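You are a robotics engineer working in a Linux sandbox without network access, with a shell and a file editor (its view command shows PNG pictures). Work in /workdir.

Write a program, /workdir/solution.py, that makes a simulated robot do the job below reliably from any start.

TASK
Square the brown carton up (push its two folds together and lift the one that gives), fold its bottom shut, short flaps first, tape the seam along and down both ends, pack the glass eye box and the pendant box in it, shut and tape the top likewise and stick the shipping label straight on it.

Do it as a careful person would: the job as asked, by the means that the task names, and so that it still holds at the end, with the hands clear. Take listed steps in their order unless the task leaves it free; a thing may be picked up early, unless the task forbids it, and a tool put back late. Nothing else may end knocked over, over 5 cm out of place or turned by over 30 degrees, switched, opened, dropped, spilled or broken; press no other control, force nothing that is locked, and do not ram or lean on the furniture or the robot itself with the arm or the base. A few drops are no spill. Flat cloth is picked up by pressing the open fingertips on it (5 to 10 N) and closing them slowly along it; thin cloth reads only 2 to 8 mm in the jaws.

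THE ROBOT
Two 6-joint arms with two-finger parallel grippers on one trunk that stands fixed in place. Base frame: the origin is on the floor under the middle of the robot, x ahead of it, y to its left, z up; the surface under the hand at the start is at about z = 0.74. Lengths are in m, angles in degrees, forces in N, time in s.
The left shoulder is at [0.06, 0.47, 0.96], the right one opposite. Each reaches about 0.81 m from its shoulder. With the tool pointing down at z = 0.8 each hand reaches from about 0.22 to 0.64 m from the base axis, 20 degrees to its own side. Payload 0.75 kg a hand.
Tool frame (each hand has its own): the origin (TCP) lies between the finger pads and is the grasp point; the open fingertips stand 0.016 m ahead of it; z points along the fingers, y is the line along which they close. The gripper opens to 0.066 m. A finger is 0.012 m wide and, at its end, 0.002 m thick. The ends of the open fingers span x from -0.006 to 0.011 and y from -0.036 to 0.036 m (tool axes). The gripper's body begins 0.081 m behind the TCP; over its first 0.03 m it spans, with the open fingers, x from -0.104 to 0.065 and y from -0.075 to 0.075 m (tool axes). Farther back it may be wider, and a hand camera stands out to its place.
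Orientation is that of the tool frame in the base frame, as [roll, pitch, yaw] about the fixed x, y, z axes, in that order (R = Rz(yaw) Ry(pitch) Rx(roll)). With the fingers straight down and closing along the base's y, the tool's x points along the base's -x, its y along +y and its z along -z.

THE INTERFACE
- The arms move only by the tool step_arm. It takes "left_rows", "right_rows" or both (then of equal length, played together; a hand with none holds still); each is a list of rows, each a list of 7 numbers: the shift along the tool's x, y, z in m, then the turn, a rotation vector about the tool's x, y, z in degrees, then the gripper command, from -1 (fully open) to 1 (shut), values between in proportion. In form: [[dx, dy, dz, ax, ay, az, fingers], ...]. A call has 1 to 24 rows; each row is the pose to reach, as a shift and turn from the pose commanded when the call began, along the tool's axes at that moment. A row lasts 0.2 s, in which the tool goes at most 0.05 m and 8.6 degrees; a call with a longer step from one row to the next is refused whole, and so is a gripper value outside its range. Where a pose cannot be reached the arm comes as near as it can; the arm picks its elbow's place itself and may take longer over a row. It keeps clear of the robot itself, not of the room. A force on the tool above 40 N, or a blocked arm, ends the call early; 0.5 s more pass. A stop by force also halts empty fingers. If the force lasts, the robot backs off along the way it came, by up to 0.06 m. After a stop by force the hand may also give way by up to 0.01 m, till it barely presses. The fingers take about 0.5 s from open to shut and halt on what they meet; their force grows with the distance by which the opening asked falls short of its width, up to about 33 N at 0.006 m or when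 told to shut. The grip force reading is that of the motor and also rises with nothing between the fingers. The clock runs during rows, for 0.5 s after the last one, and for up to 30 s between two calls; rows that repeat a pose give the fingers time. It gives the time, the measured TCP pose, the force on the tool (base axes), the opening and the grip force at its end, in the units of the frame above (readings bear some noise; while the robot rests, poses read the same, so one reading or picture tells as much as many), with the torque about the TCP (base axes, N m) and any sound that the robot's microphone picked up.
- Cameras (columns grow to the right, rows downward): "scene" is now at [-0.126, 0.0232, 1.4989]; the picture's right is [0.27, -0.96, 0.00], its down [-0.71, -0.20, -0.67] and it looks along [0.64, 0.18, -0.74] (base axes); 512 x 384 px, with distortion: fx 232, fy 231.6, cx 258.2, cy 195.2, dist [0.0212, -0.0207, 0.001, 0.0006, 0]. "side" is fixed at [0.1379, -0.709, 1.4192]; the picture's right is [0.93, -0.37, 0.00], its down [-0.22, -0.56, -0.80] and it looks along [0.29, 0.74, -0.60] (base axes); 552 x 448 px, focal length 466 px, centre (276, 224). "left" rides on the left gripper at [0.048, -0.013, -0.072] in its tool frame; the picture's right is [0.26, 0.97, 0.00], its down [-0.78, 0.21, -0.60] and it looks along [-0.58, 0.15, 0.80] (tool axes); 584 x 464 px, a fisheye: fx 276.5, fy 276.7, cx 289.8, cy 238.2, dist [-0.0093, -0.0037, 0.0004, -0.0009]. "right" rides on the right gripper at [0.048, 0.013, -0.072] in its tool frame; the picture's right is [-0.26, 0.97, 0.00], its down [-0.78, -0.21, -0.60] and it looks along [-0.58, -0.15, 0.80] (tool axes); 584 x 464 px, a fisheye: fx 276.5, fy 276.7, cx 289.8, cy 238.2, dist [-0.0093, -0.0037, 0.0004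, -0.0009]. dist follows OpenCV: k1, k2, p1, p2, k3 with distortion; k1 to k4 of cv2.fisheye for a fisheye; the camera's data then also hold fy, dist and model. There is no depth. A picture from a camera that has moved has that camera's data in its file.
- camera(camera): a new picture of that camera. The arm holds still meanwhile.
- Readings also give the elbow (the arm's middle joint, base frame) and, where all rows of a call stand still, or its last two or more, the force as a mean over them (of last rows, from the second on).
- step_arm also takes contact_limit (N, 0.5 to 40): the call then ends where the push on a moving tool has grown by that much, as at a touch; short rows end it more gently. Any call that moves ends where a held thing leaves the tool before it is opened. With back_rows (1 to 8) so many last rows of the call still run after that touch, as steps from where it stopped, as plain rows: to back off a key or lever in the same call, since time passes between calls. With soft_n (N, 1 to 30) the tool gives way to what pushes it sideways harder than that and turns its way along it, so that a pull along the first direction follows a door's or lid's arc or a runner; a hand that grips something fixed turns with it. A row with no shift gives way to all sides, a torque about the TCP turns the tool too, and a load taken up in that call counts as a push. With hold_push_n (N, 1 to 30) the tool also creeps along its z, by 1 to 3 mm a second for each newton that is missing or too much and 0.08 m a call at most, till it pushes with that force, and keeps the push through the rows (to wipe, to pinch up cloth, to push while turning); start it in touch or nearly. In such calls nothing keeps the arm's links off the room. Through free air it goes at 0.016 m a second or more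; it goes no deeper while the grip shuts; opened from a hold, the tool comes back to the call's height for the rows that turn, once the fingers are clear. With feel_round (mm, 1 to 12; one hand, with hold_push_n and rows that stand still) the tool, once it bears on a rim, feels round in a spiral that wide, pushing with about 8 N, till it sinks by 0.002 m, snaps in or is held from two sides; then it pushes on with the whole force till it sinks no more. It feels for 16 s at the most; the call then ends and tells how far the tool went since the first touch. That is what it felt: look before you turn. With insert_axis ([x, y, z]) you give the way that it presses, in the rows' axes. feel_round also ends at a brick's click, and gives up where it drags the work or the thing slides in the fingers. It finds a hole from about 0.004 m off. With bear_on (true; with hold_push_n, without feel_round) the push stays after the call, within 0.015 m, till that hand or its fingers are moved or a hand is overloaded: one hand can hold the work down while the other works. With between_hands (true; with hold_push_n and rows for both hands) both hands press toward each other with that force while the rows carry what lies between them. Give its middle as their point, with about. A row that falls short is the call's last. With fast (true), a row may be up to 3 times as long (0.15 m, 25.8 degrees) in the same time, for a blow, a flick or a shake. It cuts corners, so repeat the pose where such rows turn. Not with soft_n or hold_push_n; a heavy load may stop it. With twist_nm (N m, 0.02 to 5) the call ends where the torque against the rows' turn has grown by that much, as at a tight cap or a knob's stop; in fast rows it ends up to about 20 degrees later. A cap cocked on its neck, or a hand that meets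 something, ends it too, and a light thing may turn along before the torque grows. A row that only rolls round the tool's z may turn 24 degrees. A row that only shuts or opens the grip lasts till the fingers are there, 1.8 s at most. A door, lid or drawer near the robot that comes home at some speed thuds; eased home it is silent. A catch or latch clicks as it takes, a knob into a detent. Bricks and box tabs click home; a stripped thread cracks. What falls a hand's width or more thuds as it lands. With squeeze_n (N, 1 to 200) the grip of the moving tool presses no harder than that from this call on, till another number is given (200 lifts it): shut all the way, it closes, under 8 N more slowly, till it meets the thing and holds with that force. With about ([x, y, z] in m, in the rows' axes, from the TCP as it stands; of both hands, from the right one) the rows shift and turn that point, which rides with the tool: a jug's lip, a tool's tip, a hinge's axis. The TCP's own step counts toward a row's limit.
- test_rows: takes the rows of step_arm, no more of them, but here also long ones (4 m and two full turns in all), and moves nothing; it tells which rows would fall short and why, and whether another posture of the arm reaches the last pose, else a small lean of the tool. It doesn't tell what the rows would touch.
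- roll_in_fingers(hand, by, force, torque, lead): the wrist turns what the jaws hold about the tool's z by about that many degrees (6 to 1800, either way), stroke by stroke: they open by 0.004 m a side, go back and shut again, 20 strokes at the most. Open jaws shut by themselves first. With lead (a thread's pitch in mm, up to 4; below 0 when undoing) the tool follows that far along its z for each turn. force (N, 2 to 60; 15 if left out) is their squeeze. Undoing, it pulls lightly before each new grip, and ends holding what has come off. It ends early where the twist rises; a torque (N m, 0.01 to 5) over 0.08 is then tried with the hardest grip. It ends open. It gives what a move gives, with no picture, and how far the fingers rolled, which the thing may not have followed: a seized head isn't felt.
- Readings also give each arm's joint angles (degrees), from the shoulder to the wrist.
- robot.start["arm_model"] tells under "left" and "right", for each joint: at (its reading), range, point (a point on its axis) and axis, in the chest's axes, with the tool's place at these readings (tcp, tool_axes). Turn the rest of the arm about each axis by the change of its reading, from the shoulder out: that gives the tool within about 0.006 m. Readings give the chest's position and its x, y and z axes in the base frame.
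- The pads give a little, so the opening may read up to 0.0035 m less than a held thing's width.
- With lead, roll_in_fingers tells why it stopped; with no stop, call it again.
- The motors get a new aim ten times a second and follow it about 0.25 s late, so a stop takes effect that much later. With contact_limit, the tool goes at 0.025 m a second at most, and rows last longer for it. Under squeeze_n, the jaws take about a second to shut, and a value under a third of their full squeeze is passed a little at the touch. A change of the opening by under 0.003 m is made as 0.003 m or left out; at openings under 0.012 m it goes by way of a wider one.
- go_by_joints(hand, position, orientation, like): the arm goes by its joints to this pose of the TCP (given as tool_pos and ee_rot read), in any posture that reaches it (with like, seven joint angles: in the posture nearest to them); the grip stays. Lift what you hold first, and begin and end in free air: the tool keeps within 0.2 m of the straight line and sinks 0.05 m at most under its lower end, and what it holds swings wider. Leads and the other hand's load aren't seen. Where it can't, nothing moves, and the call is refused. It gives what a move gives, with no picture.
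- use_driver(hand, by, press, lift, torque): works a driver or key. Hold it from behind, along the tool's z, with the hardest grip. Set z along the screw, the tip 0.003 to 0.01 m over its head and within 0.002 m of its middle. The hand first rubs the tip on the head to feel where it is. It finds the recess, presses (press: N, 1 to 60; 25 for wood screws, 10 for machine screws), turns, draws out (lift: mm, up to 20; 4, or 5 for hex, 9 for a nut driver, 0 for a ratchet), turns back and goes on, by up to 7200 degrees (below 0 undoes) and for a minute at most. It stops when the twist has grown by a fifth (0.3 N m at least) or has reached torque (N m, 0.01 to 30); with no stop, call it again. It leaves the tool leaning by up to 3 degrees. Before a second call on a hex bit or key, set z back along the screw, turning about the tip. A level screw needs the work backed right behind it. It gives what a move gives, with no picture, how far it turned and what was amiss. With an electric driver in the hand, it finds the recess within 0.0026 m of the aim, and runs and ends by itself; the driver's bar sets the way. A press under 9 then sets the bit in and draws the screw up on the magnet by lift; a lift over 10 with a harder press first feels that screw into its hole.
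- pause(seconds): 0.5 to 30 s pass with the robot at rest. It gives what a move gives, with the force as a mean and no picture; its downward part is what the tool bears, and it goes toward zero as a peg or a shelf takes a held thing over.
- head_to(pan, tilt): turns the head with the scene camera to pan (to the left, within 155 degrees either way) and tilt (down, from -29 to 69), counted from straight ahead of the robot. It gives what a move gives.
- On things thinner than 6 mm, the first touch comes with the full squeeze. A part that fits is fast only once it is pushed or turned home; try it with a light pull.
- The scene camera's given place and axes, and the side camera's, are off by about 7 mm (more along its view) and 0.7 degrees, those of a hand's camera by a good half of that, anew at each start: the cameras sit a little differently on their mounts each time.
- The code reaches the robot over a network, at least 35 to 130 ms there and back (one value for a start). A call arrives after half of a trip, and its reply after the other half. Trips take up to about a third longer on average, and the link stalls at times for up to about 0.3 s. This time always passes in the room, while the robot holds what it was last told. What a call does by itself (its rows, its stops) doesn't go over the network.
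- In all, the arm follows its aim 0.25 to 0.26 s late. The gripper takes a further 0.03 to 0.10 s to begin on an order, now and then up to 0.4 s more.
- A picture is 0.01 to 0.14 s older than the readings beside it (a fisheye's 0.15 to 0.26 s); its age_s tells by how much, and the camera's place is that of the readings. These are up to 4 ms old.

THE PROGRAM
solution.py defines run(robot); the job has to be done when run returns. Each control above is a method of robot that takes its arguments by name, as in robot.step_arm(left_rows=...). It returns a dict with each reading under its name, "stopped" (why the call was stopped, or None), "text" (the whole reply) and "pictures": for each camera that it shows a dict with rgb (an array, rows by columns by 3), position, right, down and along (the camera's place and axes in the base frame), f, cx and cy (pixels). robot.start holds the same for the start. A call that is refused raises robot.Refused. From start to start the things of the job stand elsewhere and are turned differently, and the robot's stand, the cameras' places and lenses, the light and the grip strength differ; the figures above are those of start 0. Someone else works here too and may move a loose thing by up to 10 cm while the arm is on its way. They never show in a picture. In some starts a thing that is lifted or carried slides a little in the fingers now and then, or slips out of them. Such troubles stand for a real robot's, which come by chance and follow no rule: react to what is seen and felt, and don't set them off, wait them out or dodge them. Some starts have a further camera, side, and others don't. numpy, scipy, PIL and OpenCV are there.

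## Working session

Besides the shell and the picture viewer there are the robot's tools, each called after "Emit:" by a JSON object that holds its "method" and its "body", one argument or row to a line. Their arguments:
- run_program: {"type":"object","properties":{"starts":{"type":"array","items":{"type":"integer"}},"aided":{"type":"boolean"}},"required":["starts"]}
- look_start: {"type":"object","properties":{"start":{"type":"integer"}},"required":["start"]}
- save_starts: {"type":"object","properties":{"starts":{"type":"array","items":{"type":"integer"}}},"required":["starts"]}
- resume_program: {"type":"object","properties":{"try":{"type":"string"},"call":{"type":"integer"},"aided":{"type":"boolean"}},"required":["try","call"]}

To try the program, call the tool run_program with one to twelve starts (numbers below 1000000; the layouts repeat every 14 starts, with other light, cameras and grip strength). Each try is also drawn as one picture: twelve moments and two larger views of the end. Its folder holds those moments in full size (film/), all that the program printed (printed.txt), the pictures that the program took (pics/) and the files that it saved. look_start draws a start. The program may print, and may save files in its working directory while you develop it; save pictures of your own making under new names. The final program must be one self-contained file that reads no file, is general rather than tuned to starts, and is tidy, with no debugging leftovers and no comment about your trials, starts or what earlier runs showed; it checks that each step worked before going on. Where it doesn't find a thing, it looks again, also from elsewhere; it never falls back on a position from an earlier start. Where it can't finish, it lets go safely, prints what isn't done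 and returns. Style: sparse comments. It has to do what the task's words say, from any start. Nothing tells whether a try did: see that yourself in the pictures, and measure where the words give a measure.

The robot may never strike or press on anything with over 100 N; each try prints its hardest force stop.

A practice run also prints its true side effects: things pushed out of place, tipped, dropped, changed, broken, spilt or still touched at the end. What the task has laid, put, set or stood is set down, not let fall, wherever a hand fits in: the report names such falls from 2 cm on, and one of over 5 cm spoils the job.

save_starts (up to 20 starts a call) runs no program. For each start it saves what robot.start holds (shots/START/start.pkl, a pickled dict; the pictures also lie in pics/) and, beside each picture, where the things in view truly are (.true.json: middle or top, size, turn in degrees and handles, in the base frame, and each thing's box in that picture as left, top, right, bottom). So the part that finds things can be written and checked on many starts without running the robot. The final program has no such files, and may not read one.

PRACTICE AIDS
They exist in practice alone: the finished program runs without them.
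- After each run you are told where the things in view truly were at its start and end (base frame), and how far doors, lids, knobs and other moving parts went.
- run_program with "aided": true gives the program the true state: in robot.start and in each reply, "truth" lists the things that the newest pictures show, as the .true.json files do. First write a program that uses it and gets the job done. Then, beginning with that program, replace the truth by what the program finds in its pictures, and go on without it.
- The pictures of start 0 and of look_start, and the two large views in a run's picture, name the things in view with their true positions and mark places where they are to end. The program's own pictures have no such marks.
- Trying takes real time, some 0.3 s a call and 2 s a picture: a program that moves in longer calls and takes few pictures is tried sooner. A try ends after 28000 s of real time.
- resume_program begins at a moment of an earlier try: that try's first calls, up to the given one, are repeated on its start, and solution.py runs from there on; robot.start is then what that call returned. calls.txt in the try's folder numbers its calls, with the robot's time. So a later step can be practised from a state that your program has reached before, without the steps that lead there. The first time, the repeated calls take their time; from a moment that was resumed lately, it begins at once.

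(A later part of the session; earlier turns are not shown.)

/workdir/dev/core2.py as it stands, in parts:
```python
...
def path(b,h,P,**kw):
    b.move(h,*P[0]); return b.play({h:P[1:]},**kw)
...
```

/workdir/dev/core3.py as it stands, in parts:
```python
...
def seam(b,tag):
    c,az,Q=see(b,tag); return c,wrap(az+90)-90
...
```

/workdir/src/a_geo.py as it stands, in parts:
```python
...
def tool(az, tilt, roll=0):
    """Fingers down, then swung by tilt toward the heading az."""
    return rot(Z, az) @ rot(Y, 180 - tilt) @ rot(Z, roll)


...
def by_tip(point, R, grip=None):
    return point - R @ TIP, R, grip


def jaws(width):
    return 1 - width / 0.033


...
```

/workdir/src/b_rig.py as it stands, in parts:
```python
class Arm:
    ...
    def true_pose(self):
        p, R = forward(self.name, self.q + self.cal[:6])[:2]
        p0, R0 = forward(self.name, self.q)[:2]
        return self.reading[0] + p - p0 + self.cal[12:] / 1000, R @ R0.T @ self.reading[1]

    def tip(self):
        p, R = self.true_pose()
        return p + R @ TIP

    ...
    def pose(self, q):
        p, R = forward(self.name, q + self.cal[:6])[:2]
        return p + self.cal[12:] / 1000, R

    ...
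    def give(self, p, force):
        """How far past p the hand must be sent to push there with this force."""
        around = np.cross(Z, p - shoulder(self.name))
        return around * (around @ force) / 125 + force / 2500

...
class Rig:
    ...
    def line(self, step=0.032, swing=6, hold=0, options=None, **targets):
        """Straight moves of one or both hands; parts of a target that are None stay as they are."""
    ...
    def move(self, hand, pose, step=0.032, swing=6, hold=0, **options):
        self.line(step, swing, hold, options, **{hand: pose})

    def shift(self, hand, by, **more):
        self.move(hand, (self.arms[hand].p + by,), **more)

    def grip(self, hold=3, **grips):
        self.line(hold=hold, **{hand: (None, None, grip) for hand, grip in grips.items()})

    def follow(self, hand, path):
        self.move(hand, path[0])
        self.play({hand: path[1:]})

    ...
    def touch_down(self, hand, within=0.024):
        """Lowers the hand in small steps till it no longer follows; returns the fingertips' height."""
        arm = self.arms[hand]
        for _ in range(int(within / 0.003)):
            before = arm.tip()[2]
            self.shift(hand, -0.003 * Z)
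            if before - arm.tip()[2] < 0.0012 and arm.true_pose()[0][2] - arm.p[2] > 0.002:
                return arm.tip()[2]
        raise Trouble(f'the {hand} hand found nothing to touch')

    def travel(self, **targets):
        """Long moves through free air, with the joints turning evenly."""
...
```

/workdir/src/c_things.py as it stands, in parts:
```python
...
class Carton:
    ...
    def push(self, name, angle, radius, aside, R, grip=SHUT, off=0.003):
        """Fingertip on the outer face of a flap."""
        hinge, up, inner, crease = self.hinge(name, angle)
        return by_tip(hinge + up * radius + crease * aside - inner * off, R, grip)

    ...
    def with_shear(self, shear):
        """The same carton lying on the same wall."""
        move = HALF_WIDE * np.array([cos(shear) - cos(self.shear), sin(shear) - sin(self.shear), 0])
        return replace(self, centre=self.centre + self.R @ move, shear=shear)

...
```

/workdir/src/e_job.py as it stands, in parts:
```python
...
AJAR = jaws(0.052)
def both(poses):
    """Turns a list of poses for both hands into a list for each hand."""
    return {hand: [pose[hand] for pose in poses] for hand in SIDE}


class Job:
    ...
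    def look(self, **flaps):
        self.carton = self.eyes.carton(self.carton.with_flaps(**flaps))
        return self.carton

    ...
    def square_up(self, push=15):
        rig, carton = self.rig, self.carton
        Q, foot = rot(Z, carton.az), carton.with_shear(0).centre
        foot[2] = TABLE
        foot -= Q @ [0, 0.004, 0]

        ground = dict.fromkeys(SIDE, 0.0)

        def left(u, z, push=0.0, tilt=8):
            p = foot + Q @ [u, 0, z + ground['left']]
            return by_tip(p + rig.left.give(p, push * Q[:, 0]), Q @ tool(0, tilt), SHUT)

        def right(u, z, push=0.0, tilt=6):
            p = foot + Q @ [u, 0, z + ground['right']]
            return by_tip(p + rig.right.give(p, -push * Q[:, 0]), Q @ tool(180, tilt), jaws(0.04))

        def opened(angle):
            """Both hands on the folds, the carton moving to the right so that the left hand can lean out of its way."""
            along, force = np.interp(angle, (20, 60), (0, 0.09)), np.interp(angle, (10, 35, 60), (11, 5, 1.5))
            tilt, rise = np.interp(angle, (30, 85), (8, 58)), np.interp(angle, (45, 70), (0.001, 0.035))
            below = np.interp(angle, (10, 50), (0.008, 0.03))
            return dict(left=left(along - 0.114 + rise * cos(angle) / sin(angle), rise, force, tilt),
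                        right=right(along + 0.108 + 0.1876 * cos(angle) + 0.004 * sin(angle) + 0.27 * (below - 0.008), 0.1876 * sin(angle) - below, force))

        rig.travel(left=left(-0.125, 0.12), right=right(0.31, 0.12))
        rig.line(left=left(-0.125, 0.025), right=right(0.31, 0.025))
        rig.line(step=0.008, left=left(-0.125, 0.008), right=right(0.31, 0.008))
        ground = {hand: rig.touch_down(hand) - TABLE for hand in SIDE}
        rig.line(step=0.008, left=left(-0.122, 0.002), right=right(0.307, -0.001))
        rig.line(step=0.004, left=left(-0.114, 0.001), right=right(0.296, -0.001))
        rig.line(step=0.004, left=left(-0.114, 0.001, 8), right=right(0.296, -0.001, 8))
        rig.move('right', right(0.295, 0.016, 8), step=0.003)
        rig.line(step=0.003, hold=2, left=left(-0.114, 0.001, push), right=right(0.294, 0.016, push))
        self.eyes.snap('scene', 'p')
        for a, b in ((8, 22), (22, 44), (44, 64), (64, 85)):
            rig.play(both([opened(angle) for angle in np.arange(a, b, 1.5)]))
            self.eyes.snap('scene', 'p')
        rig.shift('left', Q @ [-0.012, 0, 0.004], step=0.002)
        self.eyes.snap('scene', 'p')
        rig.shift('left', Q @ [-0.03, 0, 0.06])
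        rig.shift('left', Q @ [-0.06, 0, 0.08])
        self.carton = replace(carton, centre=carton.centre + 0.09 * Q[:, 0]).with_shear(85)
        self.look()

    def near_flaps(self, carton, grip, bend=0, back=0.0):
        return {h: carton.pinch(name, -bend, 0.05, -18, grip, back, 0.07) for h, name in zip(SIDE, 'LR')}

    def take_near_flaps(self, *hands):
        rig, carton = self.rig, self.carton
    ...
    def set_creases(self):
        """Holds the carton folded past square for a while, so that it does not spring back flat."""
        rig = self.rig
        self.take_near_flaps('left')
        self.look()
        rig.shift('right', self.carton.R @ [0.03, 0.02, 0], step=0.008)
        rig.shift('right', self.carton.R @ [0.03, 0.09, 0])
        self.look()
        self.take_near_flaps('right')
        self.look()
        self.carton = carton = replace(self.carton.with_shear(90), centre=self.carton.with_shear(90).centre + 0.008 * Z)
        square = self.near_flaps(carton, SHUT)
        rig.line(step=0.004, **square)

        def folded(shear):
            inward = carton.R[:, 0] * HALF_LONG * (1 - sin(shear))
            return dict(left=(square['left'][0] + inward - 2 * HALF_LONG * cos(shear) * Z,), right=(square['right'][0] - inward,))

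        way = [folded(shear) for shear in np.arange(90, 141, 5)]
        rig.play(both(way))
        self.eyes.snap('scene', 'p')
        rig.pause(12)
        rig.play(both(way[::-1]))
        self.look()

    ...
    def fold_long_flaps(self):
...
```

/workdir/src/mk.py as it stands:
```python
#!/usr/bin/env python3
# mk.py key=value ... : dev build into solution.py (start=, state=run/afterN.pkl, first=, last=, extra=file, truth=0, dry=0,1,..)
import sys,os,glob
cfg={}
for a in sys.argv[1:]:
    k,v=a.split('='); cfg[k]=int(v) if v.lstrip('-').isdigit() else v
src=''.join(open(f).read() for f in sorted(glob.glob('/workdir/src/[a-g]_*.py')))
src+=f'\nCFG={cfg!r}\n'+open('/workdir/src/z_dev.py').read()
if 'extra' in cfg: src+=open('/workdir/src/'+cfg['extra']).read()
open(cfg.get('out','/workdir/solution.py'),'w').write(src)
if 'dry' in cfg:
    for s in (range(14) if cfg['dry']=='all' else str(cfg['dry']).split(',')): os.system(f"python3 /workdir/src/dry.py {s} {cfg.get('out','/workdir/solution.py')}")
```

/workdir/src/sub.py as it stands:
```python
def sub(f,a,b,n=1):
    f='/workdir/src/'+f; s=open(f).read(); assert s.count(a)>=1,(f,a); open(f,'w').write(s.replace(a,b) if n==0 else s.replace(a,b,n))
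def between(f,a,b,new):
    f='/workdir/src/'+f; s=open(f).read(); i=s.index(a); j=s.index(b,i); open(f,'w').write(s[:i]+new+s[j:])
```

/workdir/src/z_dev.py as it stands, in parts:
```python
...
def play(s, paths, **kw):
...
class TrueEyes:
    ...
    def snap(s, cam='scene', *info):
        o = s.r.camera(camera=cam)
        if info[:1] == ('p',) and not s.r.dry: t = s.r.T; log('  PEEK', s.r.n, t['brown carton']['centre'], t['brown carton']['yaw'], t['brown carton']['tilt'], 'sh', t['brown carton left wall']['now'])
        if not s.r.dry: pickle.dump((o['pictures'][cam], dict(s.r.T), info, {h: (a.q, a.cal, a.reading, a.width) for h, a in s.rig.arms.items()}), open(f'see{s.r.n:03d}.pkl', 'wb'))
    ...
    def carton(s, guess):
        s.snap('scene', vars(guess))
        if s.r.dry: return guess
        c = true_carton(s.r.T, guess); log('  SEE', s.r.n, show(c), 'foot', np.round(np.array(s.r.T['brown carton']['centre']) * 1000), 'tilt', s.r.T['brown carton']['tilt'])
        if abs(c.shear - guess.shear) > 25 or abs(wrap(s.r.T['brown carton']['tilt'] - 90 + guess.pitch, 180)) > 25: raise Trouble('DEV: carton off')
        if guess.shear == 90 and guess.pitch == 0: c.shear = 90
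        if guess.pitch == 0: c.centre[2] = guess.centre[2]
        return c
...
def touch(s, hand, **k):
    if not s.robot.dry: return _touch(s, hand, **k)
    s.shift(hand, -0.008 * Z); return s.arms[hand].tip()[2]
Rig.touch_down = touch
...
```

```bash
cd /workdir; W=125 ./lg
```

```text
/workdir/runs/063_start0/
STEP 1 square_up
19 23s l(392,65,756) e15,15,1 r2 F-5,13,7 w0.0 r(402,-301,775) e8,-22,-1 r1 F-1,-11,0 w40.0  
  PEEK 20 [0.413, -0.027, 0.742] -90.0 0 sh 6.6
21 26s l(399,69,756) e9,12,1 r1 F-7,12,6 w0.0 r(404,-305,814) e5,-13,-1 r1 F1,-5,-3 w40.0  
  PEEK 22 [0.414, -0.027, 0.752] -90.0 5 sh 7.0
23 29s l(403,31,756) e16,17,0 r2 F2,6,2 w0.0 r(407,-326,861) e5,-15,2 r2 F0,-7,-1 w40.2  
  PEEK 24 [0.422, -0.06, 0.767] -92.0 13 sh 6.6
25 33s l(406,-11,779) e11,16,-11 r2 F4,3,-4 w0.0 r(407,-316,897) e7,-17,4 r2 F-1,-8,5 w40.0  
  PEEK 26 [0.421, -0.109, 0.75] -91.0 4 sh 57.3
27 36s l(406,2,785) e2,4,-3 r1 F1,0,0 w0.0 r(407,-254,916) e6,-5,6 r1 F-4,-5,7 w40.0  
  PEEK 28 [0.418, -0.111, 0.759] -90.0 9 sh 89.0
29 38s l(406,14,789) e1,0,-3 r0 F2,-3,-4 w0.0  
  PEEK 30 [0.418, -0.098, 0.742] -90.0 0 sh 76.8
31 40s l(406,44,849) e1,-1,-4 r0 F3,-4,-2 w0.0  
32 41s l(406,104,929) e2,-1,-5 r0 F4,-3,-2 w0.0  
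  SEE 33 (417,-114,768) az-90.0 sh15.1 L0 R-0 F0 K0 foot [417. -25. 742.] tilt 0
ERROR Trouble('DEV: carton off') square_up:549 look:478 carton:973
```

```bash
cd /workdir/src; cat > /tmp/ed.py <<'EOF'
import sys; sys.path.insert(0,'/workdir/src')
from sub import *
between('e_job.py','''        def left(u, z, push=0.0''','''    def near_flaps''','''        def left(u, z, push=0.0, tilt=8):
            p = foot + Q @ [u, 0, z + ground['left']]
            return by_tip(p + rig.left.give(p, push * Q[:, 0]), Q @ tool(0, tilt), SHUT)

        def right(u, z, push=0.0):
            """One pad against the edge of the fold and the other finger just above the upper wall."""
            p = foot + Q @ [u - 0.02, 0, z + ground['right']]
            return by_tip(p + rig.right.give(p, -push * Q[:, 0]), Q @ rot(Y, 9) @ tool(90, 0), jaws(0.04))

        def opened(angle):
            """Both hands on the folds, the carton moving to the right so that the left hand can lean out of its way."""
            along, force = np.interp(angle, (25, 65), (0, 0.09)), np.interp(angle, (18, 40, 60), (push, 5, 3))
            tilt = np.interp(angle, (30, 90), (8, 56))
            return dict(left=left(along - 0.1125, np.interp(tilt, (8, 45, 56), (0.001, 0.007, 0.015)), force, tilt),
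                        right=right(along + 0.106 + 0.184 * cos(angle), 0.005 + 0.184 * sin(angle), force))

        rig.travel(left=left(-0.125, 0.12), right=right(0.302, 0.12))
        rig.line(left=left(-0.125, 0.025), right=right(0.302, 0.025))
        rig.line(step=0.008, left=left(-0.125, 0.008), right=right(0.302, 0.012))
        ground = {hand: rig.touch_down(hand) - TABLE for hand in SIDE}
        rig.line(step=0.008, left=left(-0.122, 0.002), right=right(0.302, 0.0115))
        rig.line(step=0.004, left=left(-0.1125, 0.001), right=right(0.29, 0.0115))
        rig.line(step=0.004, left=left(-0.1125, 0.001, 8), right=right(0.29, 0.0115, 8))
        self.eyes.snap('scene', 'p')
        rig.move('right', right(0.289, 0.024, 8), step=0.003)
        rig.line(step=0.003, hold=2, **opened(6))
        self.eyes.snap('scene', 'p')
        for a, b in ((7, 22), (22, 44), (44, 66), (66, 91)):
            rig.play(both([opened(angle) for angle in np.arange(a, b, 1.5)]))
            self.eyes.snap('scene', 'p')
        rig.touch_down('right')
        self.eyes.snap('scene', 'p')
        rig.shift('left', Q @ [-0.015, 0, 0], step=0.002)
        self.eyes.snap('scene', 'p')
        rig.shift('left', Q @ [-0.03, 0, 0.06])
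        rig.shift('left', Q @ [-0.06, 0, 0.08])
        self.carton = replace(carton, centre=carton.centre + 0.09 * Q[:, 0]).with_shear(90)
        self.look()

''')
sub('e_job.py','''        rig.shift('right', self.carton.R @ [0.03, 0.02, 0], step=0.008)
        rig.shift('right', self.carton.R @ [0.03, 0.09, 0])''','''        rig.shift('right', self.carton.R @ [0.05, 0.004, 0], step=0.006)
        rig.shift('right', self.carton.R @ [0.04, 0.09, 0])''')
EOF
python3 /tmp/ed.py; python3 mk.py start=0 state=054_start0/after0.pkl last=6 quiet=14 dry=0 cc=1 2>&1 | cut -c1-220
```

```text
[0] calls 104 t 162 
  1:square_up: L table=-18@21, L feeder=-5@10, R table=-5@9, L body-carton=-2@23, L glass eye box=4@27, L pendant box=2@29 
  2:set_creases: L body-carton=-2@32 
  4:fold_short_flaps: R body-carton=-2@77, L body-carton=-2@74, hands=12@77 
  5:fold_long_flaps: R body-carton=-0@85, L body-carton=0@92 
  6:to_tape_spot: hands=5@100
```

Emit:
{"method": "resume_program", "body": {
  "try": "054_start0",
  "call": 4,
  "aided": true
}}

```text
start 0: the program ran to its end; ended at 44 s after 33 calls; force stops 0; side effects: none; picture: runs/064_start0/film.png
truly, at the start (base frame, m): brown carton middle [0.412, -0.028, 0.742], turned -90.0 degrees; glass eye box middle [0.297, 0.156, 0.765], turned -52.0 degrees; brown carton inside top [0.375, -0.028, 0.836], turned -90.0 degrees; pendant box middle [0.402, 0.206, 0.76], turned 94.0 degrees; shipping label middle [0.51, 0.18, 0.815], turned -90.0 degrees; brown carton left bottom flap middle [0.326, -0.015, 0.749], turned to 0.0 degrees (shut 90.0, open 0.0); brown carton front bottom flap middle [0.322, -0.028, 0.742], turned to 0.0 degrees (shut 90.0, open 0.0); brown carton left wall middle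 [0.412, -0.015, 0.749], turned to 2.0 degrees (shut 90.0, open 0.0); brown carton back bottom flap middle [0.322, -0.212, 0.752], turned to 0.0 degrees (shut 90.0, open 0.0); brown carton back wall middle [0.412, -0.212, 0.752], turned to 178.0 degrees (shut 90.0, open 0.0); brown carton right bottom flap middle [0.326, -0.225, 0.745], turned to -0.0 degrees (shut 90.0, open 0.0); brown carton left top flap middle [0.498, -0.015, 0.749], turned to 0.0 degrees (shut 90.0, open 0.0); brown carton front top flap middle [0.502, -0.028, 0.742], turned to 0.0 degrees (shut 90.0, open 0.0); brown carton right wall middle [0.412, -0.225, 0.745], turned to 2.0 degrees (shut 90.0, open 0.0); brown carton back top flap middle [0.502, -0.212, 0.752], turned to 0.0 degrees (shut 90.0, open 0.0); brown carton right top flap middle [0.498, -0.225, 0.745], turned to -0.0 degrees (shut 90.0, open 0.0)
truly, at the end (base frame, m): brown carton middle [0.398, -0.117, 0.742], turned -80.0 degrees; glass eye box middle [0.297, 0.156, 0.765], turned -52.0 degrees; brown carton inside top [0.362, -0.123, 0.836], turned -80.0 degrees; pendant box middle [0.402, 0.206, 0.76], turned 94.0 degrees; shipping label middle [0.51, 0.18, 0.815], turned -90.0 degrees; brown carton left wall middle [0.396, -0.104, 0.749], turned to 2.0 degrees (shut 90.0, open 0.0); brown carton left top flap middle [0.481, -0.09, 0.749], turned to 0.0 degrees (shut 90.0, open 0.0); brown carton front top flap middle [0.487, -0.101, 0.742], turned to -0.0 degrees (shut 90.0, open 0.0); brown carton left bottom flap middle [0.311, -0.119, 0.749], turned to 0.0 degrees (shut 90.0, open 0.0); brown carton front bottom flap middle [0.31, -0.132, 0.742], turned to -0.0 degrees (shut 90.0, open 0.0); brown carton back wall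 middle [0.43, -0.299, 0.752], turned to 178.0 degrees (shut 90.0, open 0.0); brown carton right wall middle [0.433, -0.312, 0.745], turned to 2.0 degrees (shut 90.0, open 0.0); brown carton back bottom flap middle [0.342, -0.315, 0.752], turned to 0.0 degrees (shut 90.0, open 0.0); brown carton back top flap middle [0.519, -0.283, 0.752], turned to 0.0 degrees (shut 90.0, open 0.0); label feeder middle [0.536, 0.18, 0.777], turned -90.0 degrees; brown carton right bottom flap middle [0.348, -0.326, 0.745], turned to 0.0 degrees (shut 90.0, open 0.0)
truly, parts that move: brown carton left bottom flap turns from 90 (shut) to 0 (open) degrees: 0 at the start, 0 to 0 on the way, 0 at the end; brown carton front bottom flap turns from 90 (shut) to 0 (open) degrees: 0 at the start, 0 to 0 on the way, -0 at the end; brown carton left wall turns from 90 (shut) to 0 (open) degrees: 2 at the start, 2 to 2 on the way, 2 at the end; brown carton back bottom flap turns from 90 (shut) to 0 (open) degrees: 0 at the start, 0 to 0 on the way, 0 at the end; brown carton back wall turns from 90 (shut) to 0 (open) degrees: 178 at the start, 178 to 178 on the way, 178 at the end; brown carton right bottom flap turns from 90 (shut) to 0 (open) degrees: -0 at the start, -0 to -0 on the way, 0 at the end; brown carton left top flap turns from 90 (shut) to 0 (open) degrees: 0 at the start, 0 to 0 on the way, 0 at the end; brown carton front top flap turns from 90 (shut) to 0 (open) degrees: 0 at the start, 0 to 0 on the way, -0 at the end
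```

```bash
cd /workdir; W=125 ./lg
```

```text
/workdir/runs/064_start0/
STEP 1 square_up
14 15s r(411,-313,759) e-1,-1,5 r0 F-6,-4,15 w40.0  
15 17s l(408,94,757) e0,0,2 r0 F-1,1,-1 w0.0 r(411,-313,775) e-3,-2,-3 r1 F1,0,-4 w40.0  
16 18s l(408,84,756) e1,1,1 r0 F-3,4,1 w0.0 r(411,-301,775) e2,0,0 r0 F-3,-2,1 w40.0  
17 19s l(399,73,756) e9,8,-1 r1 F-2,8,2 w0.0 r(407,-290,775) e6,-9,0 r1 F-1,-4,1 w40.5  
  PEEK 18 [0.412, -0.027, 0.742] -90.0 0 sh 2.0
19 21s r(407,-289,787) e2,1,0 r1 F1,0,-3 w40.0  
20 23s l(392,64,756) e3,1,0 r0 F-3,4,2 w0.0 r(403,-279,788) e2,1,2 r0 F-1,0,-1 w40.0  
  PEEK 21 [0.408, -0.043, 0.742] -87.0 0 sh 2.0
22 26s l(393,65,756) e2,-1,0 r0 F0,-1,-1 w0.0 r(403,-270,833) e1,0,-1 r0 F0,-1,-3 w40.0  
  PEEK 23 [0.408, -0.043, 0.742] -87.0 0 sh 2.0
24 30s l(402,40,758) e1,2,-1 r0 F3,-3,-2 w0.0 r(408,-285,894) e0,-1,1 r0 F0,-1,-2 w40.0  
  PEEK 25 [0.409, -0.069, 0.742] -87.0 0 sh 2.0
26 34s l(404,-2,759) e1,4,-2 r1 F-1,3,2 w0.0 r(409,-280,935) e0,-2,0 r0 F2,0,-2 w40.0  
  PEEK 27 [0.4, -0.115, 0.743] -81.0 1 sh 2.0
28 38s l(404,2,765) e0,1,-1 r0 F0,-1,1 w0.0 r(408,-202,952) e1,-1,0 r0 F-4,-2,-1 w40.0  
  PEEK 29 [0.398, -0.117, 0.742] -80.0 0 sh 2.0
30 39s r(408,-202,949) e0,0,-1 r0 F0,-1,2 w40.0  
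31 39s r(408,-202,946) e-1,0,0 r0 F1,1,2 w40.0  
32 40s r(408,-202,943) e-1,0,-2 r0 F1,-1,2 w40.0  
33 41s r(408,-202,940) e-1,0,-2 r1 F0,0,1 w40.0  
34 42s r(408,-202,937) e-2,0,-1 r0 F1,0,1 w40.0  
35 43s r(408,-202,934) e-2,0,-1 r0 F0,0,2 w40.0  
36 44s r(408,-202,931) e-2,0,-1 r0 F0,0,1 w40.0  
37 44s r(408,-202,928) e-1,0,-1 r0 F2,1,2 w40.0  
ERROR Trouble('the right hand found nothing to touch') square_up:545 touch:987 touch_down:319
```

```bash
cd /workdir/src; cat > /tmp/ed.py <<'EOF'
import sys; sys.path.insert(0,'/workdir/src')
from sub import *
between('e_job.py','''        def right(u, z, push=0.0''','''        for a, b in ((7, 22)''','''        def right(u, z, push=0.0):
            """One finger against the edge of the fold and the other just above the upper wall."""
            p, R = foot + Q @ [u, -0.008, z + ground['right']], Q @ rot(Z, 30) @ rot(X, 17) @ tool(180, 0)
            return p + rig.right.give(p, -push * Q[:, 0]) - R @ [-0.0035, 0.033, 0.016], R, OPEN

        def opened(angle):
            """Both hands on the folds, the carton moving to the right so that the left hand can lean out of its way."""
            along, force = np.interp(angle, (25, 65), (0, 0.09)), np.interp(angle, (18, 40, 60), (push, 5, 3))
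            tilt = np.interp(angle, (30, 90), (8, 56))
            return dict(left=left(along - 0.1125, np.interp(tilt, (8, 45, 56), (0.002, 0.008, 0.016)), force, tilt),
                        right=right(along + 0.107 + 0.184 * cos(angle) + 0.004 * sin(angle), 0.184 * sin(angle) - 0.0065, force))

        rig.travel(left=left(-0.125, 0.12), right=right(0.305, 0.12))
        rig.line(left=left(-0.125, 0.025), right=right(0.305, 0.025))
        rig.line(step=0.008, left=left(-0.125, 0.008), right=right(0.305, 0.008))
        ground = {hand: rig.touch_down(hand) - pose(0, 0)[0][2] for hand, pose in (('left', left), ('right', right))}
        rig.line(step=0.008, left=left(-0.122, 0.002), right=right(0.303, 0.001))
        rig.line(step=0.004, left=left(-0.1125, 0.001), right=right(0.291, 0))
        rig.line(step=0.004, left=left(-0.1125, 0.001, 9), right=right(0.291, 0, 9))
        self.eyes.snap('scene', 'p')
        rig.move('right', right(0.29, 0.013, 9), step=0.003)
        rig.line(step=0.003, hold=2, **opened(6))
        self.eyes.snap('scene', 'p')
''')
sub('b_rig.py',"returns the fingertips' height","returns the tool's height")
sub('b_rig.py',"                return arm.tip()[2]","                return arm.true_pose()[0][2]")
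sub('z_dev.py',"return s.arms[hand].tip()[2]","return s.arms[hand].p[2]")
sub('e_job.py',"        foot -= Q @ [0, 0.004, 0]\n","")
sub('e_job.py',"p = foot + Q @ [u, 0, z + ground['left']]","p = foot + Q @ [u, -0.008, z + ground['left']]")
EOF
python3 /tmp/ed.py; python3 mk.py start=0 state=054_start0/after0.pkl last=6 quiet=14 dry=0 cc=1 2>&1 | cut -c1-220
```

```text
[0] calls 105 t 165 
  1:square_up: L table=-10@8, L feeder=1@11, R table=-6@9, L body-carton=-2@23, L glass eye box=6@23, L pendant box=7@29 
  2:set_creases: L body-carton=-2@32 
  4:fold_short_flaps: R body-carton=-2@78, L body-carton=-2@75, hands=12@78 
  5:fold_long_flaps: R body-carton=-0@86, L body-carton=0@93 
  6:to_tape_spot: hands=5@101
```

Emit:
{"method": "resume_program", "body": {
  "try": "054_start0",
  "call": 4,
  "aided": true
}}

```text
start 0: the program ran to its end; ended at 177 s after 108 calls; force stops 0; side effects: carton front bottom is still touched; picture: runs/065_start0/film.png
truly, at the start (base frame, m): brown carton middle [0.412, -0.028, 0.742], turned -90.0 degrees; glass eye box middle [0.297, 0.156, 0.765], turned -52.0 degrees; brown carton inside top [0.375, -0.028, 0.836], turned -90.0 degrees; pendant box middle [0.402, 0.206, 0.76], turned 94.0 degrees; shipping label middle [0.51, 0.18, 0.815], turned -90.0 degrees; brown carton left bottom flap middle [0.326, -0.015, 0.749], turned to 0.0 degrees (shut 90.0, open 0.0); brown carton front bottom flap middle [0.322, -0.028, 0.742], turned to 0.0 degrees (shut 90.0, open 0.0); brown carton left wall middle [0.412, -0.015, 0.749], turned to 2.0 degrees (shut 90.0, open 0.0); brown carton back bottom flap middle [0.322, -0.212, 0.752], turned to 0.0 degrees (shut 90.0, open 0.0); brown carton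 back wall middle [0.412, -0.212, 0.752], turned to 178.0 degrees (shut 90.0, open 0.0); brown carton right bottom flap middle [0.326, -0.225, 0.745], turned to -0.0 degrees (shut 90.0, open 0.0); brown carton left top flap middle [0.498, -0.015, 0.749], turned to 0.0 degrees (shut 90.0, open 0.0); brown carton front top flap middle [0.502, -0.028, 0.742], turned to 0.0 degrees (shut 90.0, open 0.0); brown carton right wall middle [0.412, -0.225, 0.745], turned to 2.0 degrees (shut 90.0, open 0.0); brown carton back top flap middle [0.502, -0.212, 0.752], turned to 0.0 degrees (shut 90.0, open 0.0); brown carton right top flap middle [0.498, -0.225, 0.745], turned to -0.0 degrees (shut 90.0, open 0.0)
truly, at the end (base frame, m): brown carton middle [0.316, -0.143, 0.877], turned -46.0 degrees; glass eye box middle [0.297, 0.156, 0.765], turned -52.0 degrees; brown carton inside top [0.384, -0.078, 0.914], turned -46.0 degrees; pendant box middle [0.402, 0.206, 0.76], turned 94.0 degrees; shipping label middle [0.51, 0.18, 0.815], turned -90.0 degrees; brown carton left bottom flap middle [0.343, -0.037, 0.916], turned to 89.7 degrees (shut 90.0, open 0.0); brown carton left wall middle [0.312, -0.002, 0.876], turned to 88.6 degrees (shut 90.0, open 0.0); brown carton front bottom flap middle [0.35, -0.111, 0.92], turned to 90.0 degrees (shut 90.0, open 0.0); brown carton right wall middle [0.46, -0.157, 0.878], turned to 88.6 degrees (shut 90.0, open 0.0); brown carton right bottom flap middle [0.428, -0.122, 0.917], turned to 89.7 degrees (shut 90.0, open 0.0); brown carton back bottom flap middle [0.449, -0.021, 0.966], turned to 10.0 degrees (shut 90.0, open 0.0); brown carton left top flap middle [0.312, -0.003, 0.79], turned to 0.0 degrees (shut 90.0, open 0.0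); brown carton back wall middle [0.455, -0.016, 0.877], turned to 91.4 degrees (shut 90.0, open 0.0); brown carton front top flap middle [0.318, -0.142, 0.787], turned to 2.5 degrees (shut 90.0, open 0.0); brown carton right top flap middle [0.46, -0.157, 0.792], turned to -0.0 degrees (shut 90.0, open 0.0); brown carton back top flap middle [0.456, -0.016, 0.787], turned to -0.2 degrees (shut 90.0, open 0.0)
truly, parts that move: brown carton left bottom flap turns from 90 (shut) to 0 (open) degrees: 0 at the start, -41.8 to 95.8 on the way, 89.7 at the end; brown carton front bottom flap turns from 90 (shut) to 0 (open) degrees: 0 at the start, -0.8 to 90.3 on the way, 90 at the end; brown carton left wall turns from 90 (shut) to 0 (open) degrees: 2 at the start, 2 to 135 on the way, 88.6 at the end; brown carton back bottom flap turns from 90 (shut) to 0 (open) degrees: 0 at the start, -4.5 to 22.1 on the way, 10 at the end; brown carton back wall turns from 90 (shut) to 0 (open) degrees: 178 at the start, 45 to 178 on the way, 91.4 at the end; brown carton right bottom flap turns from 90 (shut) to 0 (open) degrees: -0 at the start, -42.2 to 96.4 on the way, 89.7 at the end; brown carton left top flap turns from 90 (shut) to 0 (open) degrees: 0 at the start, 0 to 0 on the way, 0 at the end; brown carton front top flap turns from 90 (shut) to 0 (open) degrees: 0 at the start, -8.4 to 3.9 on the way, 2.5 at the end
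```

```bash
cd /workdir; W=125 ./lg
```

```text
/workdir/runs/065_start0/
STEP 1 square_up
14 16s r(429,-323,764) e-1,0,4 r0 F-10,-4,22 w65.9  
15 17s l(404,94,757) e0,0,3 r0 F0,1,-1 w0.0 r(429,-321,769) e-1,1,0 r0 F0,0,-2 w65.9  
16 18s l(404,84,756) e2,0,1 r0 F-3,4,1 w0.0 r(429,-309,768) e2,-1,0 r0 F-3,-2,2 w65.9  
17 20s l(394,72,756) e8,8,1 r1 F-3,9,5 w0.0 r(425,-296,768) e5,-10,0 r1 F-2,-6,2 w65.9  
  PEEK 18 [0.412, -0.028, 0.742] -90.0 0 sh 2.0
19 22s r(425,-295,781) e4,-10,-2 r1 F0,-5,-3 w65.9  
20 23s l(388,64,757) e15,15,0 r2 F-5,13,6 w0.0 r(423,-288,781) e7,-18,-1 r1 F-1,-9,-1 w65.9  
  PEEK 21 [0.412, -0.028, 0.742] -90.0 0 sh 5.7
22 26s l(389,66,757) e14,15,-1 r2 F1,6,5 w0.0 r(423,-280,826) e6,-16,-2 r1 F0,-9,-3 w65.9  
  PEEK 23 [0.412, -0.028, 0.742] -90.0 0 sh 20.1
24 30s l(398,40,759) e8,11,-1 r1 F2,2,-2 w0.0 r(427,-296,887) e3,-7,1 r0 F0,-4,-2 w65.9  
  PEEK 25 [0.415, -0.06, 0.752] -91.0 4 sh 32.1
26 34s l(400,-2,760) e12,15,-3 r2 F-1,5,2 w0.0 r(428,-292,929) e2,-6,0 r0 F1,-1,-3 w65.9  
  PEEK 27 [0.417, -0.104, 0.749] -93.0 2 sh 56.1
28 38s l(400,2,766) e2,3,-4 r1 F0,0,1 w0.0 r(427,-215,946) e2,-3,1 r0 F-4,-4,0 w65.9  
  PEEK 29 [0.412, -0.111, 0.749] -90.0 4 sh 91.0
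30 39s r(427,-215,943) e2,0,4 r1 F0,0,12 w65.9  
  PEEK 31 [0.412, -0.111, 0.749] -90.0 4 sh 92.1
32 41s l(400,17,766) e0,0,-4 r0 F3,-3,-4 w0.0  
  PEEK 33 [0.412, -0.111, 0.742] -90.0 0 sh 88.0
34 42s l(400,47,826) e0,-1,-5 r0 F3,-3,-4 w0.0  
35 44s l(400,107,906) e1,-1,-6 r0 F3,-2,-3 w0.0  
  SEE 36 (412,-114,836) az-90.0 sh88.0 L0 R-0 F-0 K0 foot [ 412. -111.  742.] tilt 0
SAVED after1 call 36
STEP 2 set_creases
38 53s l(246,-10,1024) e-3,-1,-2 r1 F-1,4,0 w52.1  
39 55s l(255,-9,901) e-1,-1,0 r0 F0,1,2 w52.1  
40 56s l(303,-9,886) e0,0,0 r1 F-1,3,1 w52.1  
41 58s l(303,-9,886) e0,-2,0 r0 F0,0,1 w2.4  
  SEE 42 (412,-114,836) az-90.0 sh87.9 L-1 R-0 F0 K0 foot [ 412. -111.  742.] tilt 0
43 61s r(427,-265,947) e0,0,-2 r0 F3,2,0 w65.9  
44 62s r(427,-305,1037) e1,1,1 r0 F0,0,-2 w65.9  
  SEE 45 (412,-114,836) az-90.0 sh87.5 L-1 R-0 F0 K0 foot [ 412. -111.  742.] tilt 0
47 70s r(246,-224,1024) e1,0,-1 r1 F0,4,0 w52.1  
48 71s r(255,-224,901) e0,-2,2 r0 F-1,1,1 w52.1  
49 73s r(303,-223,886) e-1,2,1 r0 F-1,-2,2 w52.1  
50 75s r(303,-223,886) e1,1,1 r1 F-1,-2,2 w2.4  
  SEE 51 (412,-114,836) az-89.7 sh87.6 L-0 R2 F0 K0 foot [ 413. -110.  742.] tilt 0
52 77s l(303,-4,894) e-1,0,-6 r1 F0,-5,-4 w2.4 r(304,-217,894) e0,2,1 r1 F-1,-1,-2 w2.4  
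53 80s l(303,-42,1058) e2,3,-7 r2 F0,8,-4 w2.4 r(304,-179,894) e2,-1,1 r2 F0,-5,3 w2.7  
  PEEK 54 [0.413, -0.099, 0.828] -89.0 48 sh 135.0
56 95s l(303,-4,894) e-1,1,-5 r0 F0,-1,1 w2.4 r(304,-217,894) e0,2,-1 r0 F0,3,-4 w2.4  
  SEE 57 (412,-106,840) az-89.2 sh89.3 L-1 R0 F-1 K-1 foot [ 410. -107.  746.] tilt 1
SAVED after2 call 57
STEP 3 <lambda>
59 102s l(435,75,988) e-4,-3,-2 r0 F-5,0,-2 w2.4 r(445,-232,988) e-1,3,1 r1 F-5,1,-1 w2.4  
60 104s l(435,75,967) e0,0,0 r0 F0,0,3 w2.4 r(445,-232,967) e0,4,4 r1 F0,0,7 w2.4  
61 105s l(436,56,979) e0,1,-1 r1 F-6,5,-2 w2.4 r(444,-214,979) e0,2,4 r1 F-5,-1,3 w2.4  
62 106s l(436,54,980) e1,2,0 r0 F-5,5,-3 w51.6 r(444,-212,980) e0,-1,0 r0 F-5,-2,-1 w52.1  
  SEE 63 (389,-78,876) az-87.3 sh89.1 L-21 R-20 F-1 K-1 foot [295. -81. 876.] tilt 90
SAVED after3 call 63
STEP 4 fold_short_flaps
64 109s l(413,56,984) e0,0,-4 r0 F5,-5,0 w51.6 r(435,-209,984) e-1,1,-2 r1 F4,2,0 w52.1  
65 111s l(413,56,984) e-1,-1,-3 r0 F4,-4,0 w2.4 r(435,-209,984) e-2,2,-1 r0 F2,2,0 w2.4  
66 112s l(416,62,983) e-3,-2,-5 r1 F5,-6,0 w2.4 r(434,-214,987) e-2,3,-2 r0 F3,4,0 w2.4  
67 113s l(416,64,977) e-3,-2,-1 r1 F4,-5,1 w2.4 r(434,-214,982) e-1,2,1 r1 F-1,1,6 w2.4  
68 117s r(433,-158,984) e0,0,0 r0 F3,5,1 w2.4  
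69 119s r(433,-158,984) e-1,0,-2 r0 F3,4,0 w52.1  
70 120s r(398,-141,1029) e-3,-1,-2 r0 F0,1,-2 w52.1  
  SEE 71 (390,-78,876) az-87.6 sh88.5 L-30 R19 F-1 K-1 foot [295. -79. 877.] tilt 90
72 122s r(377,-177,1066) e2,-1,-1 r0 F4,4,2 w52.1  
73 124s r(376,-193,1000) e0,0,0 r0 F3,4,1 w0.0  
74 127s r(379,-114,928) e6,-3,4 r1 F-2,-5,3 w0.0  
  SEE 75 (395,-74,876) az-86.2 sh88.0 L-29 R94 F-1 K-2 foot [301. -77. 876.] tilt 90
76 128s l(417,60,984) e1,1,0 r0 F-3,3,0 w52.1  
77 129s l(417,98,1031) e0,1,-4 r1 F5,-4,0 w52.1  
78 133s l(369,117,1038) e-1,1,-2 r0 F3,-4,0 w0.0  
79 134s l(378,95,981) e-2,0,-2 r1 F1,0,2 w0.0  
80 138s l(381,-7,926) e2,-1,7 r1 F0,0,6 w0.0  
  SEE 81 (394,-73,876) az-86.3 sh87.9 L91 R94 F-1 K-2 foot [300. -76. 876.] tilt 90
82 139s r(383,-110,927) e3,-2,2 r0 F-4,-5,3 w0.0  
83 142s r(377,-77,927) e4,-2,3 r0 F-4,-5,1 w65.6  
84 143s l(378,33,956) e1,1,-4 r0 F2,-3,-2 w0.0  
85 144s l(376,73,996) e-1,3,-2 r0 F4,-4,0 w0.0  
  SEE 86 (394,-75,876) az-86.0 sh88.0 L96 R96 F-1 K-2 foot [300. -78. 876.] tilt 90
SAVED after4 call 86
STEP 5 fold_long_flaps
87 146s l(511,77,991) e4,1,-2 r1 F-4,3,-1 w0.0  
88 146s l(514,17,988) e-2,-3,-2 r0 F-4,4,-1 w0.0  
89 151s l(417,8,932) e20,14,6 r2 F4,2,6 w0.0  
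  SEE 90 (365,-78,876) az-74.0 sh87.9 L96 R95 F-1 K22 foot [ 273. -101.  876.] tilt 90
91 152s r(388,-116,957) e3,1,-2 r0 F4,4,0 w65.6  
92 153s r(425,-102,960) e0,1,0 r0 F-6,-5,0 w65.6  
93 154s r(425,-102,930) e0,2,4 r1 F1,0,6 w65.3  
94 155s l(399,71,992) e1,-1,-1 r0 F3,-2,-1 w0.0  
  SEE 95 (390,-115,876) az-52.8 sh90.1 L92 R93 F-1 K10 foot [ 314. -172.  876.] tilt 90
96 158s l(199,-79,994) e-5,0,0 r1 F0,4,0 w0.0  
97 159s l(239,-131,994) e-1,2,-2 r0 F0,6,0 w0.0  
98 163s l(323,-67,931) e-13,-10,7 r2 F-4,0,9 w0.0  
  SEE 99 (396,-110,876) az-55.3 sh92.0 L93 R94 F90 K10 foot [ 320. -167.  876.] tilt 90
100 164s l(329,-58,927) e-14,-11,11 r2 F-1,-7,6 w0.0  
101 167s l(350,-44,927) e-10,-9,10 r2 F0,-7,5 w65.9  
102 168s r(456,-129,960) e0,1,-1 r0 F-6,-6,-2 w65.6  
  SEE 103 (399,-108,876) az-55.9 sh91.9 L90 R90 F90 K9 foot [ 322. -164.  876.] tilt 90
SAVED after5 call 103
STEP 6 to_tape_spot
104 169s r(396,-209,960) e-1,-1,-2 r0 F4,3,2 w13.5  
105 171s l(355,-44,930) e-1,-3,6 r1 F-3,3,2 w65.9 r(396,-209,931) e4,3,10 r2 F1,0,19 w13.5  
106 173s l(330,-20,930) e7,3,6 r2 F6,-8,5 w65.9 r(401,-175,931) e8,-5,10 r2 F-3,-6,11 w13.8  
  SEE 107 (405,-80,876) az-49.7 sh89.4 L90 R90 F90 K10 foot [ 332. -140.  876.] tilt 90
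108 174s l(305,-22,930) e10,3,7 r2 F4,-4,5 w65.6 r(389,-170,931) e9,-7,10 r2 F4,0,9 w13.8  
  SEE 109 (388,-78,876) az-46.5 sh88.6 L90 R90 F90 K10 foot [ 319. -142.  876.] tilt 90
110 175s r(391,-173,943) e2,-2,4 r1 F-1,-1,-1 w13.5  
111 176s r(453,-239,973) e-1,-3,0 r0 F-5,-2,-1 w13.5  
  SEE 112 (386,-80,877) az-46.3 sh88.6 L90 R90 F90 K10 foot [ 316. -143.  877.] tilt 90
SAVED after6 call 112
```

```bash
cd /workdir/src
cat > /tmp/ed.py <<'EOF'
import sys; sys.path.insert(0,'/workdir/src')
from sub import *
between('e_job.py','''    def fold_long_flaps''','''    # ------------------------------------------------------------ sliding''','''    def fold_long_flaps(self):
        rig, carton = self.rig, self.carton

        def pinch(angle, grip, back=0.0):
            return carton.pinch('K', angle, -0.075, CFG.get('lean', 50), grip, back)

        rig.travel(left=pinch(carton.flaps['K'], AJAR, 0.07))
        rig.move('left', pinch(carton.flaps['K'], AJAR), step=0.012)
        rig.grip(left=SHUT)
        rig.play({'left': [pinch(t, SHUT) for t in np.linspace(carton.flaps['K'], 55, 14)]})
        self.look(K=52)
        rig.shift('right', carton.R @ [0.03, -0.005, 0.06], step=0.015)
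        rig.shift('right', carton.R @ [0.03, 0, 0.07])
        carton = self.look(L=88, R=88)

        def near(angle):
            return carton.R @ rot(Y, 5) @ tool(90, 22 - 18 * max(angle, 0) / 90)

        rig.move('right', carton.push('F', -12, 0.125, 0.03, near(0)))
        rig.follow('right', [carton.push('F', t, 0.075 - 0.012 * max(t, 0) / 90, 0.03, near(t)) for t in np.linspace(-12, 96, 18)])
        self.look(F=90)
        rig.move('left', pinch(36, SHUT))
        rig.move('left', pinch(32, AJAR), hold=2)
        rig.move('left', pinch(32, AJAR, 0.055))
        carton = self.look(K=28)

        def far(angle):
            rest = (90 - angle) / 90
            return carton.R @ rot(X, -8 * rest) @ tool(0, 42 + 8 * rest)

        rig.move('left', carton.push('K', 10, 0.075, -0.135, far(10), AJAR))
        rig.follow('left', [carton.push('K', t, 0.07, -0.072, far(t)) for t in np.linspace(10, 95, 14)])
        carton = self.look(K=90)

        # The left hand spreads its fingers over the seam.
        way = []
        for t in np.linspace(0, 1, 8):
            R = carton.R @ rot(X, -8 * np.sqrt(abs(sin(180 * t)))) @ tool(0, 42)
            way.append(by_tip(carton.at(-0.072, 0.025 + 0.008 * t, -0.006) - R[:, 1] * 0.033 * t, R, 1 - 2 * t))
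        rig.follow('left', way + way[-1:] * 2)
        rig.shift('right', carton.R @ [0.02, -0.01, 0.03])
        self.look()

''')
EOF
python3 /tmp/ed.py; for l in 40 50 60; do python3 mk.py start=0 state=065_start0/after4.pkl last=6 dry=0 cc=1 lean=$l 2>&1 | cut -c1-220; done;  python3 mk.py start=0 dry=0 lean=50 | cut -c1-200
```

```text
[0] calls 117 t 96 
  5:fold_long_flaps: hands=2@90, L jump=-40@99, L body-carton=-2@90, R body-carton=-0@97 
  6:to_tape_spot: hands=4@113
ERROR 5:fold_long_flaps Trouble('the left hand cannot reach [ 0.423 -0.001  0.961]') fold_long_flaps:696 play:944 play:262 commands:194
[0] calls 89 t 56
ERROR 5:fold_long_flaps Trouble('the left hand cannot reach [ 0.43  -0.001  0.97 ]') fold_long_flaps:696 play:944 play:262 commands:194
[0] calls 89 t 56
ERROR 5:fold_long_flaps Trouble('the left hand cannot reach [ 0.421 -0.004  0.961]') fold_long_flaps:696 play:944 play:262 commands:194
[0] calls 84 t 137 
  1:square_up: L table=-10@8, L feeder=1@11, R table=-6@9, L glass eye box=6@23, L pendant box=7@29 
  4:fold_short_flaps: hands=12@78
```

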